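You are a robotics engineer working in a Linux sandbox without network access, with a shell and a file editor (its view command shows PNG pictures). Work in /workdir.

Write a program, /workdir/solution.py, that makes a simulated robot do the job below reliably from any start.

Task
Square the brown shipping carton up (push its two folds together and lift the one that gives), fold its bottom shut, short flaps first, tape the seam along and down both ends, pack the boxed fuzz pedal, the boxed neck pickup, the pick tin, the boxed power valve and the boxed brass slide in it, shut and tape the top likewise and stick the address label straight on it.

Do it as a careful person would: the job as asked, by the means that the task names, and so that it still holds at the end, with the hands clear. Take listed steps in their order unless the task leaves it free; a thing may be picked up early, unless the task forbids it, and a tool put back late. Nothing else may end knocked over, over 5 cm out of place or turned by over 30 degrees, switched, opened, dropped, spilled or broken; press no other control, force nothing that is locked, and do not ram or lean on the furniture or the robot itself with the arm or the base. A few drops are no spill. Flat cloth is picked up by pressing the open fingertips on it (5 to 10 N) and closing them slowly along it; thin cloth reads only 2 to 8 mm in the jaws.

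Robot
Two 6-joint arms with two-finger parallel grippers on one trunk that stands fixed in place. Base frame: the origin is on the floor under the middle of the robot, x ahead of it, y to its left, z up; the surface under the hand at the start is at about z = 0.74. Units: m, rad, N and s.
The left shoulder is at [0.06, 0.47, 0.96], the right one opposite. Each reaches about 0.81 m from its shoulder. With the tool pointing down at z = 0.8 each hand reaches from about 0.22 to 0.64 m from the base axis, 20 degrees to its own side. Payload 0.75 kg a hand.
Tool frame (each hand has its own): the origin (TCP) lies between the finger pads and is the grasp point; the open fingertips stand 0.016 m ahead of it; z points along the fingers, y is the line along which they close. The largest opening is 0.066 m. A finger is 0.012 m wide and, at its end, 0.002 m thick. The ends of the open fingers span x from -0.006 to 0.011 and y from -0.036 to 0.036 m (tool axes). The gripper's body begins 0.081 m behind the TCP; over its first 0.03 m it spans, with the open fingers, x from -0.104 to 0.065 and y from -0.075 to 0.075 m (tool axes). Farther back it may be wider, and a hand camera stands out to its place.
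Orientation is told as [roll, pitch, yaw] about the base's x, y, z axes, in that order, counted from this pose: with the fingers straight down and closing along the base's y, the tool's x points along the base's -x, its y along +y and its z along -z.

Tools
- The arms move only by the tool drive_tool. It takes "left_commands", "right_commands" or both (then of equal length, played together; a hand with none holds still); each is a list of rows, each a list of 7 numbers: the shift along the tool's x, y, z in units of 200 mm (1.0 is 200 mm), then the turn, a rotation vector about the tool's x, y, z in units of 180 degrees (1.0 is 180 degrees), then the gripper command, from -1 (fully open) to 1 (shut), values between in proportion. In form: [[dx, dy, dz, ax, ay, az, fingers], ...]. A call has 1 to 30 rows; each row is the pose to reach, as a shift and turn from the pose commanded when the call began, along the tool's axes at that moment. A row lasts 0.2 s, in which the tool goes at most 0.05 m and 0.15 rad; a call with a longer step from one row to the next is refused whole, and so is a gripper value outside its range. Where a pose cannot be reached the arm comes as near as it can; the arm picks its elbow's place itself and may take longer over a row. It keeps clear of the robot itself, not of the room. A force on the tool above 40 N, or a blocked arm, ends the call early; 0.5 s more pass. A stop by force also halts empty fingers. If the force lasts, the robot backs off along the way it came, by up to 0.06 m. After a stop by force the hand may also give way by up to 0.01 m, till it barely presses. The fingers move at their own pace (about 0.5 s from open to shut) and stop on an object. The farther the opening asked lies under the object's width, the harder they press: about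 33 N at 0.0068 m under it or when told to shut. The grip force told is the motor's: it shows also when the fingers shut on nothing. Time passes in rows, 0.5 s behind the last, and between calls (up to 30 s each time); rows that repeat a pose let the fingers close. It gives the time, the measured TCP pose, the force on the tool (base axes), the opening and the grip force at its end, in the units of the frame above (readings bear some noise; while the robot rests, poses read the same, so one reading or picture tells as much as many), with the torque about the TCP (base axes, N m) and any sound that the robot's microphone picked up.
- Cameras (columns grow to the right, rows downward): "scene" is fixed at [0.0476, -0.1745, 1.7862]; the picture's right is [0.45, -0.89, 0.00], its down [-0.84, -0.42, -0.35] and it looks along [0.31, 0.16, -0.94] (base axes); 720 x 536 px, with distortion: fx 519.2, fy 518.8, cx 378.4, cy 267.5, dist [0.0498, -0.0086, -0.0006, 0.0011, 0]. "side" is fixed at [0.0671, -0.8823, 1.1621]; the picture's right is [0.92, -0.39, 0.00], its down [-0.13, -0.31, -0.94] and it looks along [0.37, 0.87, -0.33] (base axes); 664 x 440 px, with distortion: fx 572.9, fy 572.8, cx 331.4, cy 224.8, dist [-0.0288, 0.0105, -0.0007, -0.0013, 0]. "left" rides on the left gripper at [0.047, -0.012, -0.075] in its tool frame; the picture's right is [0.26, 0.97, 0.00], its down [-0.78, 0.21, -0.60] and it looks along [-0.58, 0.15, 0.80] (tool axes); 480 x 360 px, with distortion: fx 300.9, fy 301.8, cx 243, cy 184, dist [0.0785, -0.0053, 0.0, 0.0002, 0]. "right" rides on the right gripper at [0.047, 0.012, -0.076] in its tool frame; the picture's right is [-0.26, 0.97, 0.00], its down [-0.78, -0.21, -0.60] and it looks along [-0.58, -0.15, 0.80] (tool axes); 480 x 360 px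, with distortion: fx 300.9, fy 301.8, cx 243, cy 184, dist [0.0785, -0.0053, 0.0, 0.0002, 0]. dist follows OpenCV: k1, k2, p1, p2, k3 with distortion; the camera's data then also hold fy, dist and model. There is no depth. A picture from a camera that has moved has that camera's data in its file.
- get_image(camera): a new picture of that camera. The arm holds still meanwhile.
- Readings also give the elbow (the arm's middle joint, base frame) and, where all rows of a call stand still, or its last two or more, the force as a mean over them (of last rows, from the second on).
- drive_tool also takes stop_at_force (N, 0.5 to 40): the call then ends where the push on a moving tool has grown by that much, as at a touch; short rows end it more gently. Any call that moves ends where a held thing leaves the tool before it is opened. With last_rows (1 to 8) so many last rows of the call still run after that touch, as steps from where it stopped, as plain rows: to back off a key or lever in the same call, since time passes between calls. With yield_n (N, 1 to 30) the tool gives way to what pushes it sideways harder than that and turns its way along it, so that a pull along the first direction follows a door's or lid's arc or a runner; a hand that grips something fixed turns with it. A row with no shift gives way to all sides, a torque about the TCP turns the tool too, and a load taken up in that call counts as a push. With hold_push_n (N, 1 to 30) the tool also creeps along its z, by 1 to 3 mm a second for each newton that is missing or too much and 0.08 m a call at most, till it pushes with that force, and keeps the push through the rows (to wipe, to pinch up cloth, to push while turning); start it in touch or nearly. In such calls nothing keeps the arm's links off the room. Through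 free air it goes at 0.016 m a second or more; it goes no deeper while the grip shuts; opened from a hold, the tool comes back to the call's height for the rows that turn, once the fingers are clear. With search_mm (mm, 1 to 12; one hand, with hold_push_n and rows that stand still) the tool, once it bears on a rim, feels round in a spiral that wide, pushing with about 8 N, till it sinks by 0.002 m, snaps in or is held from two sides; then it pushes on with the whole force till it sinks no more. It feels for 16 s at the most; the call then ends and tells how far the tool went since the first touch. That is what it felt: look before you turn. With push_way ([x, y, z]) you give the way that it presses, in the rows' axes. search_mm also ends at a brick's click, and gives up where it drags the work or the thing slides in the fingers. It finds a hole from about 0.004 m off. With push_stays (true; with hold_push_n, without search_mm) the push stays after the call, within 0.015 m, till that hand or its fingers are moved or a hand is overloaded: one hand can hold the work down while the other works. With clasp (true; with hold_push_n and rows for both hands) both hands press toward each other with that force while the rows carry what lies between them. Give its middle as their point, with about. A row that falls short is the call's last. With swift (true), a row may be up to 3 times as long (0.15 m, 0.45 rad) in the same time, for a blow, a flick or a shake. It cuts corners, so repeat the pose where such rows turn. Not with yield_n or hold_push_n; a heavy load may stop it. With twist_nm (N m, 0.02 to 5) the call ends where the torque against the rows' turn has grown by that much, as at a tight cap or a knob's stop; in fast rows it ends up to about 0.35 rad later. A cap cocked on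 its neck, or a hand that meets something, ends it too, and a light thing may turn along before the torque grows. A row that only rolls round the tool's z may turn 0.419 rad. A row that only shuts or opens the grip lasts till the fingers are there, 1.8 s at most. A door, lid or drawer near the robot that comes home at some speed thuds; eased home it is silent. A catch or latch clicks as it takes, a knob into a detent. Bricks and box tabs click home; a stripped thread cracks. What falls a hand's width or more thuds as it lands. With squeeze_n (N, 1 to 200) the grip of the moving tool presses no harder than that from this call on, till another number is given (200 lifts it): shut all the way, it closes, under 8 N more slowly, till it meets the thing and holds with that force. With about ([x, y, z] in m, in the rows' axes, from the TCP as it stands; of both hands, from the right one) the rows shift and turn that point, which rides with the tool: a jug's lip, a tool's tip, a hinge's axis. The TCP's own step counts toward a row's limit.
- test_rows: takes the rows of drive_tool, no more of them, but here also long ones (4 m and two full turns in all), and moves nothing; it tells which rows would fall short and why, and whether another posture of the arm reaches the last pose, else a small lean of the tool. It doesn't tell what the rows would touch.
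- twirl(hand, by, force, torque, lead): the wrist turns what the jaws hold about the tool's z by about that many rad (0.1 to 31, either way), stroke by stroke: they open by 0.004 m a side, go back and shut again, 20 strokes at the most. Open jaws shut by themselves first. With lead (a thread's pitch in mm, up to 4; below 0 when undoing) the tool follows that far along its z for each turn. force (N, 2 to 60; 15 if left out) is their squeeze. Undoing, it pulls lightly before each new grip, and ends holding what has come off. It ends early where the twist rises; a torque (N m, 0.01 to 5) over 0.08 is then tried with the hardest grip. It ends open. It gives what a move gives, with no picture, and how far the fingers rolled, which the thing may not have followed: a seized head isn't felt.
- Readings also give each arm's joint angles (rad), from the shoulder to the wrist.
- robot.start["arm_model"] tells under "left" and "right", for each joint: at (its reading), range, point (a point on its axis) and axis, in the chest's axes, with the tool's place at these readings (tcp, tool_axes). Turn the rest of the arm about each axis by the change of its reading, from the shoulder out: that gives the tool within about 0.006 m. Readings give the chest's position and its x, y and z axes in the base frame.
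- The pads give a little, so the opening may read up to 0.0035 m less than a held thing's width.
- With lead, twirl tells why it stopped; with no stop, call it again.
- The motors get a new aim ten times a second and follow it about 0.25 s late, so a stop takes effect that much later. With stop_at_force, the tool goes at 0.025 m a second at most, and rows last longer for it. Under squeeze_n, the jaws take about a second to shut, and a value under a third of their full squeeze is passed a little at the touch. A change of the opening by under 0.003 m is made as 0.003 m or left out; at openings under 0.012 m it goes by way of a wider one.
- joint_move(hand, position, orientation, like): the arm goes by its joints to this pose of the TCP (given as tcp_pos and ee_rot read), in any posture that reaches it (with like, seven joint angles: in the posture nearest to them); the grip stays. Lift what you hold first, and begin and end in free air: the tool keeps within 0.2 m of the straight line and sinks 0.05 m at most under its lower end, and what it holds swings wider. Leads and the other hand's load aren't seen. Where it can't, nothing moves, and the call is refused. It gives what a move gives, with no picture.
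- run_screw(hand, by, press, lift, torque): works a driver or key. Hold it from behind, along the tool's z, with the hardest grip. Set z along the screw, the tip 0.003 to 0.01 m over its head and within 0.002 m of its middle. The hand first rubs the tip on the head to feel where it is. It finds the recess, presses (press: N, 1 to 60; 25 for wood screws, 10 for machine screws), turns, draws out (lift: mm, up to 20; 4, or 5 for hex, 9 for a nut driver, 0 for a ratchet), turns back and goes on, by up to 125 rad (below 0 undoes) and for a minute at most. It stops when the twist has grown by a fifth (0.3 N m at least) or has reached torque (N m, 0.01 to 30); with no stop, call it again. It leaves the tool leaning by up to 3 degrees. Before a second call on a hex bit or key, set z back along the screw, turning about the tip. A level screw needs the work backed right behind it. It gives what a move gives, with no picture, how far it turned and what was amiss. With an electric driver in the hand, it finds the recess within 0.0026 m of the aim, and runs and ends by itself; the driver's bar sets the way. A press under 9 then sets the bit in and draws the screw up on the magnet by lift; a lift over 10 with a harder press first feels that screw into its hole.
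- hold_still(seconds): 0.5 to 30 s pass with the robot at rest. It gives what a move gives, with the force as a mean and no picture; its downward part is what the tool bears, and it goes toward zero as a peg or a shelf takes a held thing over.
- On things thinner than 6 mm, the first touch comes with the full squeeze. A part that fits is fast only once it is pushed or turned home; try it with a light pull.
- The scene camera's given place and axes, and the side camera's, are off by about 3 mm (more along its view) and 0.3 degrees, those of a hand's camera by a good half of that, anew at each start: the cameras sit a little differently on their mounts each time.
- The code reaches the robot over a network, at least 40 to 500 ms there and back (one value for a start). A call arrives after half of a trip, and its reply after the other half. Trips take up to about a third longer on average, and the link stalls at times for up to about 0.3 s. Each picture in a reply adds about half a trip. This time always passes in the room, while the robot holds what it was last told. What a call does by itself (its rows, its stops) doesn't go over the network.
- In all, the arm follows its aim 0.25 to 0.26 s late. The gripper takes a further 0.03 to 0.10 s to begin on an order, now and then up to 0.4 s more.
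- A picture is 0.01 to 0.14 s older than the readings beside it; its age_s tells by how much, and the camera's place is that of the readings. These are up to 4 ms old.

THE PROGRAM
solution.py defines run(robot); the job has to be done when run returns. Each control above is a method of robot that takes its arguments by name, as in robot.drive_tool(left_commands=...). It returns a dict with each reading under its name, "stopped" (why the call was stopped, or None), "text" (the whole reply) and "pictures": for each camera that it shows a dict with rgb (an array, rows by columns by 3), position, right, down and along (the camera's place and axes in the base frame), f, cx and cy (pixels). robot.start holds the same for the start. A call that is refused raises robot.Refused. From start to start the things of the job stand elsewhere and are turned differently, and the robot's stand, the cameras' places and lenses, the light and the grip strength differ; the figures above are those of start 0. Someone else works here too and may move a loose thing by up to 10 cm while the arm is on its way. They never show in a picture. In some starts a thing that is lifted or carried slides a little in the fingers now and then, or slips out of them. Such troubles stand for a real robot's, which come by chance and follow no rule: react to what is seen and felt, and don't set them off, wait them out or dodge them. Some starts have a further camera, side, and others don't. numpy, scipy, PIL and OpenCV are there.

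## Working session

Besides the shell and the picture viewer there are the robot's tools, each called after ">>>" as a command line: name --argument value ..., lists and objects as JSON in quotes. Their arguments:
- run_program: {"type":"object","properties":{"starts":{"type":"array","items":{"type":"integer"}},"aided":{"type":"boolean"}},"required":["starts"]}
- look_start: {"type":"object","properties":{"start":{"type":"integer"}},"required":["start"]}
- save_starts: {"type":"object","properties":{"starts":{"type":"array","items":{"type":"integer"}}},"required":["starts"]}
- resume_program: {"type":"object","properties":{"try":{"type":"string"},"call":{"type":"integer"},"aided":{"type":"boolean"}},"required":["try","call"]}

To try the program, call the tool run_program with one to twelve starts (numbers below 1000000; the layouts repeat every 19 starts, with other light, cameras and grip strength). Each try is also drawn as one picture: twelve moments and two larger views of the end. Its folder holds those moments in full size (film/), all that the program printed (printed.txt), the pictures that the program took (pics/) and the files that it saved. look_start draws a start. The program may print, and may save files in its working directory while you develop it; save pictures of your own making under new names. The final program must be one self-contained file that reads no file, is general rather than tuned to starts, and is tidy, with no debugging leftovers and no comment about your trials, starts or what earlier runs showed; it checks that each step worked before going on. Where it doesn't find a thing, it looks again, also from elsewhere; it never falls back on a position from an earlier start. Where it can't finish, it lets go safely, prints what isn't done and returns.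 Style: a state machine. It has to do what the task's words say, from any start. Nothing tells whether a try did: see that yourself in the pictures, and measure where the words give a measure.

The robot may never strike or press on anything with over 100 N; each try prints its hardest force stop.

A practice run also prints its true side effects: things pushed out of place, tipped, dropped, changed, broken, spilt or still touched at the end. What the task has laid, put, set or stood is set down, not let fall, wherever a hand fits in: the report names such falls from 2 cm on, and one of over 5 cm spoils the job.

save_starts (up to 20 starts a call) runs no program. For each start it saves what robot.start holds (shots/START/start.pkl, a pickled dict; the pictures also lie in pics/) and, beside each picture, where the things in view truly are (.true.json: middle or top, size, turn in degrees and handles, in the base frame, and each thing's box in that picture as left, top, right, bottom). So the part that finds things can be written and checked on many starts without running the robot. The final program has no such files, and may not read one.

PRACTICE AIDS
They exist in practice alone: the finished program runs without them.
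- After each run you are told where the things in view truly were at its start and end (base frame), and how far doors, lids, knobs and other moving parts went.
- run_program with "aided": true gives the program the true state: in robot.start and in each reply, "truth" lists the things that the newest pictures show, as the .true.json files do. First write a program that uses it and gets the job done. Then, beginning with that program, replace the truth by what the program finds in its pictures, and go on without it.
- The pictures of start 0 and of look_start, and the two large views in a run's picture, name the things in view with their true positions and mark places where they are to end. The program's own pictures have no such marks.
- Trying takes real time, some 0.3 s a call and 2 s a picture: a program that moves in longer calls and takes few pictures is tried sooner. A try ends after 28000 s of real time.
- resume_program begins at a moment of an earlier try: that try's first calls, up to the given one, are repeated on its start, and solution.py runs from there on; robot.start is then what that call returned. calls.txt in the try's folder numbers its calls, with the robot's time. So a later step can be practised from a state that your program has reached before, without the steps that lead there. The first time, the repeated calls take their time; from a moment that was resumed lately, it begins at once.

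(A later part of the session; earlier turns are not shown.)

```bash
cd /workdir && ls && wc -l src/*
```

```text
an1.py
an2.py
an3.py
an4.py
build.py
cal1.pkl
cal11.pkl
crop.py
dry.py
ed.py
ed1.py
ev.py
ev2.py
ev3.py
ev4.py
ev5.py
ev6.py
ev7.py
exp
f2.pkl
g2.pkl
kin.py
last.sh
layouts.pkl
lg.sh
lib.py
mont.py
off.py
old
pics
rl.sh
runs
s1.pkl
shots
sm.sh
solution.py
src
start0
t1.pkl
t1.py
t10a.pkl
t10b.pkl
t10c.pkl
t13a.pkl
t13b.pkl
t2.py
t3.py
t4.py
t8a.pkl
tc.py
tl.sh
tools.py
tp.py
tp2.py
tr.py
u1a.pkl
u1b.pkl
u2a.pkl
u2b.pkl
v
vis.py
vl.sh
  106 src/a_geom.py
  320 src/b_arm.py
   84 src/c_view.py
   90 src/d_calib.py
   32 src/e_things.py
  149 src/f1_edges.py
  224 src/f2_sight.py
  118 src/g_poses.py
   69 src/g_roller.py
  659 src/h_job.py
   18 src/i_run.py
 1869 total
```

```bash
cd /workdir && cat src/h_job.py
```

```text
# ---------------------------------------------------------------- the job

LOOK_ROUND = [(0.34, -0.69, 2.46, 0.05, 1.23, -0.14), (-0.04, -0.39, 2.25, 0.02, 1.01, -1.54),
              (0.36, 0.27, 1.58, 0.19, 1.40, -1.08), (0.69, 0.16, 1.85, -0.58, 0.58, -0.18),
              (0.64, 0.21, 1.73, 0.55, 0.67, 0.37), (0.79, 0.23, 1.62, -0.13, 0.88, 0.36),
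              (1.15, -0.07, 2.02, -0.27, 1.49, 1.00), (1.09, -0.05, 1.94, -0.29, 1.02, 2.39),
              (0.93, -0.33, 2.17, -0.02, 1.04, 1.65)]
TAPING_YAW = 65 * DEG
# The force (N) between the folds at each angle (degrees) of the opening carton.
SQUARING = ((2, 8), (4, 17), (7, 21), (11, 21), (16, 17), (23, 12), (32, 8), (45, 6), (60, 5), (75, 4), (90, 4))
# Shifts of the viewpoint for looking again, and from the tray to the parts of the bench where a lost box may lie.
ASIDES = [vec(x, y, 0) for x, y in ((0, 0), (-0.04, 0.05), (0.04, -0.05), (-0.04, -0.05), (0.04, 0.05))]
ROUND_TRAY = [vec(x, y, 0) for x, y in ((0, 0), (0.05, -0.05), (-0.08, -0.12), (-0.08, 0.12), (0.12, 0.12), (0.12, -0.2))]


def down(**forces):
    return {side: -Z * force for side, force in forces.items()}


def seek(look, asides=ASIDES):
    """Looks from one place after another, till what is sought is seen."""
    for aside in asides:
        try:
            return look(aside)
        except (Unseen, OutOfReach) as trouble:
            last = trouble
    raise Unseen(last)


class Job:
    """The state machine: each state does one step and returns the next state."""

    def __init__(self, robot):
        self.body = Body(robot)
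        self.left, self.right = self.body.left, self.body.right
        self.sight = Sight(self.body)
        self.tray = self.spots = self.gun = self.gun_home = self.carton = self.expected = self.taken_from = None
        self.folded, self.strips, self.taped = set(), collections.Counter(), set()      # by stance
        self.unchecked = False      # whether a strip of tape has been laid and not yet looked at
        self.to_pack, self.heights, self.label = list(PACKING), dict.fromkeys((None, *PACKING), 0), "unused"
        self.load = {}      # for a hand that holds something: the state that deals with it after a mishap

    def expect(self, stance, pose, **shape):
        self.expected = Carton(stance, flat_frame(*pose[:2, 3], LEVELS[stance], yaw_of(pose)), **shape)
        return self.inspect

    def placed(self, spot, across=0.02, along=0.02, turn=10):
        miss = inv(self.spots[spot]) @ self.carton.pose
        return abs(miss[0, 3]) < across and abs(miss[1, 3]) < along and abs(yaw_of(miss)) < turn * DEG

    def watching(self, aside):
        """Both hands up where their cameras look at the carton from either side."""
        target = np.minimum(self.expected.pose[:3, 3] + aside, (0.45, 9, 0.86))
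        return [arm.peering(leaning(arm.sign * Y, 25, arm.sign * X), target, 0.47 - (target[2] - TABLE) / 5)
                for arm in (self.left, self.right)]

    def look_at_carton(self, aside):
        self.body.swing(*self.watching(aside), openings={side: OPENING for side in SIDES if side not in self.load})
        possible = {stance: SHUT if stance in self.taped else CREASED if stance in self.folded else UPRIGHT
                    for stance in (("bottom", "side", "top") if self.taped else ("tube", "bottom"))}
        return self.sight.carton(self.expected._replace(pose=shifted(self.expected.pose, 2 * aside)), possible)

    # ------------------------------------------------------------ looking and deciding

    def survey(self):
        """Looks round to calibrate the arms, and lays out the work spots between the tray and the tape gun."""
        body = self.body
        body.swing(*(leaning(Y, 0, Y, (0.27, sign * 0.58, 1.06)) for sign in (1, -1)),
                   openings=dict(left=OPENING, right=OPENING))
        views = [body.look("scene")]
        for angles in LOOK_ROUND:
            body.swing(vec(*angles), vec(*angles))
            views += [body.look(side) for side in SIDES]
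        calibrate(body, views)
        self.tray, self.gun = seek(lambda aside: self.sight.station(views, 2 * aside))
        x, y = self.tray[:2, 3]
        middle = max(0.38, x - 0.06), np.clip(0, y - 0.375, y - 0.255), TABLE
        self.spots = {"flat": flat_frame(max(0.325, x - 0.09), y - 0.305, TABLE, 0),
                      "bottom": flat_frame(*middle, 0), "taping": flat_frame(*middle, TAPING_YAW),
                      "top": flat_frame(max(0.335, x - 0.11), min(0.06, y - 0.256), TABLE, 0)}
        return self.expect("tube", flat_frame(x, y - 0.325, TABLE, 0), rack=2)

    def inspect(self):
        self.carton = self.expected = seek(self.look_at_carton)
        return self.next_step

    def next_step(self):
        """Goes on with the step that the carton is ready for."""
        stance, _, rack, (near, far, _) = self.carton
        if stance == "tube":
            if rack > 68:
                return self.stand_up
            return self.square if rack > 10 or self.placed("flat", 0.015, 0.006, 3) else self.centre
        if stance == "side":
            return self.set_upright
        if min(near, far) > 36:
            self.folded.add(stance)
        if self.unchecked:
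            return self.check_tape if self.placed("bottom") else self.turn_back
        if stance in self.taped:
            if stance == "top":
                return self.see_to_label
            return self.lay_down if self.placed("bottom") else self.turn_back
        if stance in self.folded:
            return self.tape if self.placed("taping", 0.015, 0.015, 6) else self.turn_to_tape
        if stance == "bottom" and abs(rack - 90) > 5.5 or not (
                self.placed(stance, 0.04, 0.04, 17) if max(near, far) < -15 else self.placed(stance)):
            return self.true_up
        if stance == "top" and self.to_pack:
            return self.take_good if max(near, far) < -22 else self.spread
        return self.spread if near > 15 or 15 < far < 36 else self.fold

    def see_to_label(self):
        if "right" in self.load:
            return self.stick_label
        if self.label == "unused":
            return self.take_label if self.placed("taping", 0.025, 0.025, 10) else self.turn_to_tape
        if self.label == "laid":
            return self.press_label
        if self.sight.label_on(self.carton.pose @ LABEL_PLACE):
            self.label = "straight"
        return self.report

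    def recover(self):
        """Backs the hands off what they touch, and sees to what they hold before anything else."""
        for arm in (self.left, self.right):
            arm.resync()
        for side, arm in sorted(self.body.arms.items(), key=lambda item: item[0] in self.load):
            with contextlib.suppress(Trouble):
                if side not in self.load:
                    self.body.fingers(arm, arm.opening + 0.012)
                    self.body.line(**{side: arm.aim @ frame((0, 0, -0.05))}, speed=0.06)
            with contextlib.suppress(Trouble):
                rise = Z * np.clip(1.06 - arm.aim[2, 3], 0.02, 0.25)
                self.body.line(**{side: [shifted(arm.aim, rise * 0.7), shifted(arm.aim, rise + arm.sign * Y * 0.08)]},
                               speed=0.1)
        return next(iter(self.load.values()), self.inspect if self.spots else self.survey)

    def give_up(self):
        """Puts back what the hands hold, or else sets it down where it is, and draws them clear."""
        for side in list(self.load):
            arm = self.body.arms[side]
            with contextlib.suppress(Trouble):
                self.load[side]()
            if self.load.pop(side, None):
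                with contextlib.suppress(Trouble):
                    self.body.lower(arm, shifted(arm.aim, Z * (TABLE - arm.tip[2])))
            arm.carry()
        self.recover()
        return self.report

    def report(self):
        steps = {"squaring the carton": self.carton and self.carton.stance != "tube",
                 "shutting and taping the bottom": "bottom" in self.taped,
                 "packing the " + ", ".join(self.to_pack): not self.to_pack,
                 "shutting and taping the top": "top" in self.taped,
                 "sticking the label on straight": self.label == "straight"}
        undone = [step for step, done in steps.items() if not done]
        print("Not done: " + "; ".join(undone) + "." if undone else "The carton is packed, taped and labelled.")

    # ------------------------------------------------------------ erecting

    def centre(self):
        """Slides the flat carton to the middle between the tray and the tape gun."""
        body, flat, goal = self.body, self.carton.pose, self.spots["flat"]

        def on_top(carton, lift=0.0):
            return [leaning(sign * Y, 24, Y, apply(carton, (0, sign * 0.115, 0.009 + lift))) for sign in (1, -1)]

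        body.swing(*on_top(flat, 0.09), openings=dict(left=0, right=0))
        self.sight.check_unmoved(self.carton)
        body.both(on_top(flat, 0.02), free=True)
        body.both(on_top(flat), speed=0.05, rows=4, pushes=down(left=4, right=4))
        body.both(*(on_top(blend(flat, goal, t)) for t in (0.25, 0.5, 0.75, 1)), speed=0.08,
                  pushes=down(left=4, right=4))
        body.both(on_top(goal, 0.02), on_top(goal, 0.09), free=True)
        return self.expect("tube", goal, rack=2)

    def square(self):
        """Pushes the folds together, lifts the right one, and leans the tube over so that it stays square."""
        body, start = self.body, self.carton.rack if self.carton.rack > 6 else 2
        flat = self.carton.pose @ frame((np.clip(self.gun[0, 3] - 0.042 - self.carton.pose[0, 3], -0.035, 0), 0, 0))
        along, fork = flat[:3, 1], 0.026
        half, rise = LONG + 0.07 * np.cos(start * DEG), 0.14 * np.sin(start * DEG) - 0.005

        def hands(y_left, z_left, y_right, z_right, opening=0.0, lean=22):
            return flat @ at_fold(y_left, z_left, lean), flat @ at_fold(y_right, z_right, -15, opening)

        def apart(by, z):
            return hands(half + by, z, -half - by, z + rise)

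        body.swing(*apart(0.01, 0.12), openings=dict(left=0, right=0))
        body.both(apart(0.01, 0.06), free=True)
        self.sight.check_unmoved(self.carton)
        body.both(apart(0.01, 0.012), speed=0.1, free=True)
        body.both(apart(0.01, -0.003), speed=0.03)
        low = self.left.tip[2] - TABLE + 0.0025
        high = self.right.tip[2] - TABLE + 0.0078 if start == 2 else rise + 0.005
        body.both(hands(half + 0.01, low + 0.004, -half - 0.01, high + 0.012), speed=0.05, free=True)
        body.both(hands(half + 0.008, low + 0.003, -half - 0.007, high + 0.008, fork), speed=0.05, free=True,
                  openings=dict(right=fork))
        body.both(hands(half + 0.007, low, -half - 0.006, high, fork), speed=0.02, free=True)
        body.settle(0.0007)
        fork = self.right.opening
        body.both(hands(half - 0.002, low, -half + 0.006, high, fork), speed=0.02)
        y_left = apply(inv(flat), self.left.tip)[1]
        y_right = apply(inv(flat) @ self.right.pose, (0, -fork / 2, TIP))[1]

        def open_to(angle, force):
            """Tells how far the left fold has been pushed in, and by how much the folds hold the hands apart."""
            cos, sin = np.cos(angle * DEG), np.sin(angle * DEG)
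            inward, downward = unit(vec(0.2 + 0.14 * cos, 0.14 * sin)) * force
            closed = np.cos(start * DEG) - cos
            body.both(hands(y_left - 0.12 * closed, low + np.interp(angle, (7, 32), (0, 0.004)),
                            y_right + 0.02 * closed, high - rise + 0.14 * sin - 0.005,
                            fork, np.interp(angle, (55, 88), (22, 43))), speed=0.08, rows=3,
                      pushes=dict(left=-along * inward, right=along * inward - Z * downward))
            return closed, (self.left.miss - self.right.miss) @ along

        for angle, force in (step for step in SQUARING if step[0] >= start):
            for harder in (force, 23, 27, 30):
                closed, stuck = open_to(angle, harder)
                if angle > 35 or stuck < angle / 5000:
                    break
            else:
                open_to(start, 5)
                body.both(apart(0.01, 0.012), speed=0.05)
                raise Trouble("the carton does not open")
        top = flat @ at_fold(y_right + 0.02 * closed, high - rise + 0.139, 4, fork)
        body.line(right=top, rows=5, pushes=dict(right=along - Z * 7))
        body.line(left=[shifted(self.left.aim, along * 0.02 + Z * 0.03), shifted(self.left.aim, along * 0.09 + Z * 0.2)],
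                  free=True)

        def over(angle):
            hand = turned(top, flat[:3, 0] * (angle - 88) * DEG / 2, apply(top, Z * TIP))
            return shifted(hand, 0.14 * (along * (np.cos(88 * DEG) - np.cos(angle * DEG)) + Z * (np.sin(angle * DEG) - 1)))

        body.line(right=[over(94), over(100)], speed=0.06, pushes=dict(right=along * 2 - Z * 3))
        body.line(right=[over(angle) for angle in range(106, 137, 6)], speed=0.06, pushes=dict(right=along * 2 - Z * 3))
        body.line(right=[shifted(self.right.pose, Z * 0.03 - along * 0.02),
                         shifted(self.right.pose, Z * 0.09 - along * 0.1)], speed=0.05)
        return self.expect("tube", self.carton.pose @ frame((0, y_left - 0.12 * closed - LONG - 0.016, 0)), rack=79)

    def tip_over(self, core, outline, point, opening, roll, tilt, turn, goal):
        """Clasps the carton by its ends, gives it a quarter turn about its seam and sets it down at a goal."""
        body, drift = self.body, np.zeros((2, 3))

        def hands(pose, out=0.0, lift=0.0):
            return [shifted(pose @ hand, Z * lift - off) for hand, off in zip(prongs(point, roll, tilt, out), drift)]

        def tipped(share):
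            pose = blend(core, goal, share) @ frame(axes=rot(Y * turn * DEG * share))
            return shifted(pose, Z * (TABLE - apply(pose, outline)[:, 2].min()))

        def squeeze(pose, force):
            return dict(left=-pose[:3, 1] * force, right=pose[:3, 1] * force)

        body.swing(*(arm.posture(hand, -1) for arm, hand in zip((self.left, self.right), hands(core, 0.09, 0.2))),
                   openings=dict(left=opening, right=opening))
        body.both(hands(core, 0.045, 0.1), free=True)
        self.sight.check_unmoved(self.carton)
        body.both(hands(core, 0.022), free=True)
        body.settle()
        body.both(hands(core), speed=0.03, pushes=squeeze(core, 2))
        body.both(hands(core), rows=3, pushes=squeeze(core, 7))
        drift[:, 0] = self.left.miss[0], self.right.miss[0]
        body.both(hands(core), rows=3, pushes=squeeze(core, 8))
        body.both(*(hands(tipped(share), lift=0.015) for share in np.linspace(0, 1, 7)), pushes=squeeze(goal, 8))
        body.both(hands(tipped(1), lift=-0.002), speed=0.04, pushes=squeeze(goal, 6))
        body.both(hands(tipped(1), 0.02), speed=0.05, free=True)
        body.both(hands(tipped(1), 0.04, 0.03), hands(tipped(1), 0.09, 0.18), free=True)
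< truncated lines 274-385 >
... # ------------------------------------------------------------ taping

    def gun_way(self, gun):
        """The hand's poses from the grip, leaning as little as its wrist allows, up to where the gun is in the air."""
        for roll in range(6, 26, 2):
            grip = turned(GUN_GRIP, X * roll * DEG, GUN_GRIP[:3, 3] * (1, 1, 0))
            with contextlib.suppress(OutOfReach):
                q = self.right.posture(gun @ grip, -1)
                if q[3] < 0 and self.right.slack(q) > 0.02:
                    way = [gun @ gun_on_nose(share) @ grip for share in (0, 0.1, 0.25, 0.4, 0.6, 0.8, 1)]
                    return way + [shifted(turned(way[-1], -Z * 10 * DEG, way[-1][:3, 3]), Z * 0.22)]
        raise OutOfReach("the tape gun is out of reach")

    def look_for_gun(self, aside):
        guess, arm = shifted(self.gun, aside), self.right
        looking = turned(GUN_GRIP, X * 20 * DEG, Z * 0)
        self.body.swing(right=arm.posture(arm.peering(looking, guess[:3, 3], 0.3), -1))
        return self.sight.gun(guess)

    def take_gun(self):
        """Grips the handle as deep as the bench allows and tips the gun up over its nose."""
        body, arm = self.body, self.right
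        self.gun = seek(self.look_for_gun)
        if self.gun_home is None:
            self.gun_home = self.gun
        way = self.gun_way(self.gun)
        body.line(right=way[0] @ frame((0, 0, -0.07)), openings=dict(right=0.04), free=True)
        body.settle(sides=["right"])
        if body.lower(arm, way[0] @ frame((0, 0, -0.012))) > 0.008:
            raise Trouble("the fingers do not get round the tape gun's handle")
        body.line(right=way[0], speed=0.05, free=True)
        body.settle(sides=["right"])
        body.fingers(arm, 0, rows=5, squeeze_n=200)
        if abs(arm.opening - HANDLE) > 0.004:
            raise Trouble("the tape gun's handle is not in the grip")
        self.load["right"] = self.return_gun
        arm.carry(2.5, apply(inv(GUN_GRIP), (-0.047, 0, 0)), apply(inv(GUN_GRIP), ROLLER))
        body.line(right=way[1:-1], speed=0.1, holding=True)
        arm.carry(4.5, apply(inv(GUN_GRIP), (0.02, 0, 0)), arm.point)
        body.line(right=way[-1], speed=0.12, holding=True)

    def return_gun(self):
        """Stands the gun on its nose where it lay, and lets it sink on its side."""
        body, arm, way = self.body, self.right, self.gun_way(shifted(self.gun_home, -Y * 0.005))
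        if arm.opening < HANDLE / 2:
            arm.carry()
            del self.load["right"]
            raise Trouble("the tape gun has slipped out")
        body.line(right=[way[-1], shifted(way[-2], Z * 0.02)], speed=0.12)
        body.line(right=way[-2], speed=0.05)
        arm.carry(2.5, apply(inv(GUN_GRIP), (-0.047, 0, 0)), arm.point)
        body.line(right=way[-3::-1], speed=0.1)
        arm.carry()
        del self.load["right"]
        body.fingers(arm, 0.04, rows=4)
        body.line(right=[way[0] @ frame((0, 0, -0.05)), shifted(way[2], Z * 0.17)], speed=0.1, free=True)
        return self.inspect

    def tape(self):
        """Holds the flaps shut and runs the gun up the far end, along the seam and down the near end."""
        body, stand = self.body, self.carton.pose
        along = stand[:3, 1]
        end, top = LONG + 0.0015 + ROLLER_RADIUS, 0.0015 + ROLLER_RADIUS
        astride = stand @ touching(leaning(Y, 42, X, (0, 0.075, 0)), Z)
        beside = stand @ touching(leaning(X, 38, Y, (0.057, 0.02, 0)), Z)
        body.swing(left=[shifted(astride, Z * 0.14 + along * 0.03), shifted(astride, Z * 0.07)],
                   openings=dict(left=OPENING))
        self.sight.check_unmoved(self.carton)
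        body.settle(sides=["left"])
        body.line(left=[shifted(astride, Z * 0.04), astride], speed=0.06, openings=dict(left=[OPENING, 0.04]),
                  pushes=down(left=8))
        self.take_gun()

        roller = Roller(body, self.sight, stand)
        roll, hover, lay, low = roller.roll, roller.hover, roller.lay, LEVELS["bottom"] - stand[2, 3]
        body.line(right=shifted(roller.hand((-0.085, 0.05 + low, 86)), -stand[:3, 0] * 0.1), speed=0.12, holding=True)
        roller.line_up((-0.085, top + 0.025, 86))
        roll((-0.085, top + 0.02, 86), aside=-0.045)
        roller.press((-0.085, top, 86), Z, -Z * 3, -0.045)
        roll((-0.085, top + 0.015, 86), (-0.135, top + 0.015, 90), speed=0.12, aside=-0.045)
        hover((-0.135, -0.043, 92))
        probed = roller.point[1]
        lay(-Y, Z, *((-end, z, 84 - 100 * z) for z in (-0.042, -0.023, -0.005)))
        roll((-end - 0.008, -0.004, 86), (-end - 0.008, top + 0.02, 80))
        roller.point[1] = probed
        roller.line_up((-0.092, top + 0.02, 76))
        lay(Z, Y, *((y, top, 76) for y in np.linspace(-0.091, -0.01, 5)))
        self.expect(self.carton.stance, stand, flaps=SHUT)
        body.line(left=shifted(astride, Z * 0.03 + along * 0.02), speed=0.06)
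        body.swing(left=[shifted(astride, Z * 0.07 + along * 0.06 + stand[:3, 0] * 0.1),
                         shifted(beside, Z * 0.04 + stand[:3, 0] * 0.03)])
        body.line(left=shifted(beside, Z * 0.015), free=True)
        body.settle(sides=["left"])
        body.line(left=beside, speed=0.05, pushes=down(left=10))
        lay(Z, Y, *((y, top, 76 - 120 * y) for y in np.linspace(0.01, 0.091, 5)))
        roll((0.095, top + 0.012, 62), (end + 0.015, top + 0.012, 40))
        hover((end + 0.012, -0.009, 31, 8))
        lay(Y, -Z, *((end, z, 31 - 50 * z, 8) for z in (-0.009, -0.03, -0.049)))
        self.strips[self.carton.stance] += 1
        self.unchecked = True
        roll((0.135, -0.04, 35, 8), (0.15, 0.03, 45), (0.15, 0.1, 55), speed=0.1)
        body.line(left=[shifted(beside, Z * 0.04), shifted(beside, Z * 0.12 + stand[:3, 0] * 0.18)], free=True)
        roll((0.15, 0.1 + low, 55), speed=0.1)
        return self.return_gun

    def check_tape(self):
        """Has the seam taped again where the pictures show a gap."""
        self.unchecked, stance = False, self.carton.stance
        if self.sight.tape_on(self.carton) or self.strips[stance] > 2:
            self.taped.add(stance)
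        return self.next_step

    # ------------------------------------------------------------ packing

    def spread(self):
        """Bends the long flaps outward, so that a hand fits in between them."""
        body, (stance, stand, _, (near, far, short)) = self.body, self.carton

        def flaps(angle, lift=0.0, inward=0.0):
            return [stand @ inside_long_flap(sign, angle + inward * max(0, now), lift) for sign, now in ((1, far), (-1, near))]

        body.swing(*(shifted(hand, Z * 0.06) for hand in flaps(0, 0.02, 1)), openings=dict(left=0, right=0))
        self.sight.check_unmoved(self.carton)
        body.both(flaps(0, 0.02, 1), free=True)
        body.settle()
        body.both(*(flaps(-angle) for angle in np.linspace(0, 80, 7)), speed=0.08, pushes=down(left=3, right=3))
        body.both(flaps(-55), flaps(-30, 0.005), [shifted(hand, Z * 0.08) for hand in flaps(-20, 0.01)], speed=0.1,
                  free=True)
        return self.expect(stance, stand, flaps=(-35, -35, short))

    def look_for_good(self, aside):
        middle = self.tray[:3, 3] + aside
        self.body.swing(left=self.left.peering(leaning(Y, 10, X), middle, 0.36))
        return self.sight.good(self.to_pack[0], middle)

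    def grip_on(self, good):
        """The handier of the two ways to grip one of the goods, in its frame."""
        arm, choices = self.left, []
        for yaw in (90, -90):
            hand = good.pose @ flat_frame(0, 0, 0, yaw * DEG) @ on_good(self.to_pack[0])
            if hand[0, 3] < 0.28 and abs(hand[0, 1]) > 0.7:
                hand = turned(hand, Y * 8 * DEG, apply(hand, Z * TIP))
            with contextlib.suppress(OutOfReach):
                q = arm.posture(hand)
                choices.append((min(arm.slack(q), 0.3) - 0.05 * abs(q[5]), inv(good.pose) @ hand))
        if not choices:
            raise OutOfReach(f"the {self.to_pack[0]} is out of reach")
        return max(choices, key=lambda choice: choice[0])[1]

    def take_good(self):
        """Picks up the next of the goods, unless it has slipped into the carton already."""
        body, arm, name = self.body, self.left, self.to_pack[0]
        try:
            good = seek(self.look_for_good, ROUND_TRAY)
        except Unseen:
            body.swing(left=arm.peering(leaning(Y, 40, X), self.carton.pose[:3, 3], 0.26))
            if not self.sight.good_inside(name, self.carton.pose):
                raise
            self.to_pack.pop(0)
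            return self.inspect
        grip = self.grip_on(good)
        body.swing(left=arm.peering(good.pose @ grip, good.pose[:3, 3], 0.19))
        good = self.sight.good_close_by(name, good)
        hand = good.pose @ grip
        body.line(left=shifted(hand, Z * 0.03), openings=dict(left=min(OPENING, good.size[1] + 0.018)), free=True)
        body.settle(sides=["left"])
        if body.lower(arm, hand) > 0.007:
            raise Trouble(f"the fingers do not get round the {name}")
        body.fingers(arm, 0, rows=6, squeeze_n=12)
        width, self.heights[name] = sorted(GOODS[name][1:], key=lambda side: abs(side - 0.001 - arm.opening))
        if not -0.007 < arm.opening - width < 0.004:
            raise Trouble(f"the {name} is not in the grip")
        self.load["left"], self.taken_from = self.return_good, hand
        body.line(left=shifted(hand, Z * 0.08), holding=True)
        return self.stow_good

    def stow_good(self):
        """Sets what the left hand holds down at its place in the carton."""
        body, arm, name = self.body, self.left, self.to_pack[0]
        (x, y, under), width, grip = PACKING[name], arm.opening, on_good(name)
        floor = TABLE + 0.006 + self.heights[under]
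        place = self.carton.pose @ frame((x, y, floor + self.heights[name] - LEVELS["top"]))
        tilt = np.sign(x) * (0 if under else 9) * DEG
        hand = shifted(place @ frame(axes=rot(-Y * tilt)) @ grip, Z * (0.002 + abs(tilt) * width / 2))
        above = place @ shifted(turned(grip, -X * 8 * DEG, Z * 0), (-x / 2, 0, LEVELS["top"] + FLAP + 0.015 - floor))
        body.swing(left=[shifted(above, Y * 0.2), above], holding=True)
        self.sight.check_unmoved(self.carton)
        body.line(left=shifted(hand, Z * 0.065), holding=True, free=True)
        body.settle(0.002, sides=["left"])
        short = body.lower(arm, hand, holding=True)
        if arm.opening < 0.015:
            raise Trouble(f"the {name} has slipped out")
        if place[2, 3] + short > LEVELS["top"] - 0.008:
            raise Trouble(f"the {name} finds no room in the carton")
        del self.load["left"]
        self.to_pack.pop(0)
        arm.aim_q = arm.q + arm.offset
        body.fingers(arm, min(OPENING, width + 0.01), rows=4)
        body.line(left=[shifted(hand, Z * 0.065), above], speed=0.1)
        return self.inspect

    def return_good(self):
        body, arm, hand = self.body, self.left, self.taken_from
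        if arm.opening > 0.015:
            body.swing(left=[shifted(hand, Z * 0.2), shifted(hand, Z * 0.06)])
            body.lower(arm, hand)
        del self.load["left"]
        body.fingers(arm, arm.opening + 0.012, rows=4)
        body.line(left=shifted(arm.aim, Z * 0.05), speed=0.1)
        return self.inspect

    # ------------------------------------------------------------ labelling

    def look_for_label(self, aside):
        guess = frame((*(self.tray[:2, 3] + aside[:2] - (0.068, 0.722)), FEEDER_TOP))
        self.body.swing(right=self.right.peering(leaning(-Y, 30, -X), guess[:3, 3], 0.28))
        return self.sight.label(guess, 0.09)

    def take_label(self):
        """Gets a finger under the label's free corner, tips it up, and pinches it off the feeder."""
        body, label = self.body, seek(self.look_for_label)
        beside = shifted(under_label(0, 0.036), -Y * 0.022)
        body.swing(right=[label @ shifted(beside, Z * 0.13), label @ shifted(beside, Z * 0.05 - Y * 0.04)])
        label = self.sight.label(label, 0.025)
        body.line(right=[label @ shifted(beside, Z * 0.03), label @ beside], speed=0.06, free=True,
                  openings=dict(right=0.036))
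        body.settle(sides=["right"])
        body.line(right=label @ under_label(0, 0.036), speed=0.03)
        body.line(right=[label @ under_label(8, 0.028), label @ under_label(15, 0.02)], speed=0.03, rows=4,
                  openings=dict(right=[0.028, 0.02]))
        body.line(right=label @ under_label(20, 0), rows=5, openings=dict(right=[0]), squeeze_n=200)
        self.load["right"] = self.inspect
        body.line(right=[label @ under_label(42, 0), shifted(label @ under_label(42, 0), Z * 0.1)], speed=0.06)
        return self.inspect

    def stick_label(self):
        """Sees how the label hangs in the right hand, lays it in its place, and holds it there with the left."""
        body, arm, place = self.body, self.right, self.carton.pose @ LABEL_PLACE

        def look(aside):
            body.swing(left=self.watching(aside)[0])
            return self.sight.held_label(place @ frame(Z * 0.037, rot(-X * 14 * DEG)))

        body.swing(right=[arm.posture(place @ at_label(-0.014, z, 10), -1) for z in (0.16, 0.043)])
        body.settle(sides=["right"])
        self.sight.check_unmoved(self.carton)
        try:
            seen = seek(look)
        except Unseen:
            del self.load["right"]
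            raise
        hand = place @ inv(flat_frame(*seen[:2, 3], place[2, 3] + 0.04, yaw_of(seen))) @ arm.aim
        body.swing(left=shifted(place @ on_label(0.015, 0.12), Y * 0.08), openings=dict(left=0.04))
        body.line(right=shifted(hand, Z * 0.02), speed=0.05, free=True)
        body.settle(sides=["right"])
        body.line(right=hand, speed=0.03)
        body.line(left=place @ on_label(0.015, 0.025), free=True)
        body.settle(sides=["left"])
        body.line(left=place @ on_label(0.015), speed=0.04, pushes=down(left=7))
        del self.load["right"]
        self.label = "laid"
        body.line(right=shifted(hand, Z * 0.007), rows=4, openings=dict(right=[0.016]))
        body.line(right=shifted(arm.aim, -place[:3, 1] * 0.035), speed=0.03)
        body.line(right=shifted(arm.aim, Z * 0.12 - place[:3, 1] * 0.05), free=True)
        return self.press_label

    def press_label(self):
        body, arm, place = self.body, self.left, self.carton.pose @ LABEL_PLACE
        for along in (-0.005, -0.025, -0.042, 0.028, 0.042):
            body.line(left=[shifted(arm.aim, Z * 0.015), place @ on_label(along, 0.015)], speed=0.08,
                      openings=dict(left=0.04))
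            body.line(left=place @ on_label(along), speed=0.05, rows=3, pushes=down(left=7))
        self.label = "pressed"
        body.line(left=[shifted(arm.aim, Z * 0.03), shifted(arm.aim, Z * 0.1 + Y * 0.08)], speed=0.08)
        return self.inspect
```

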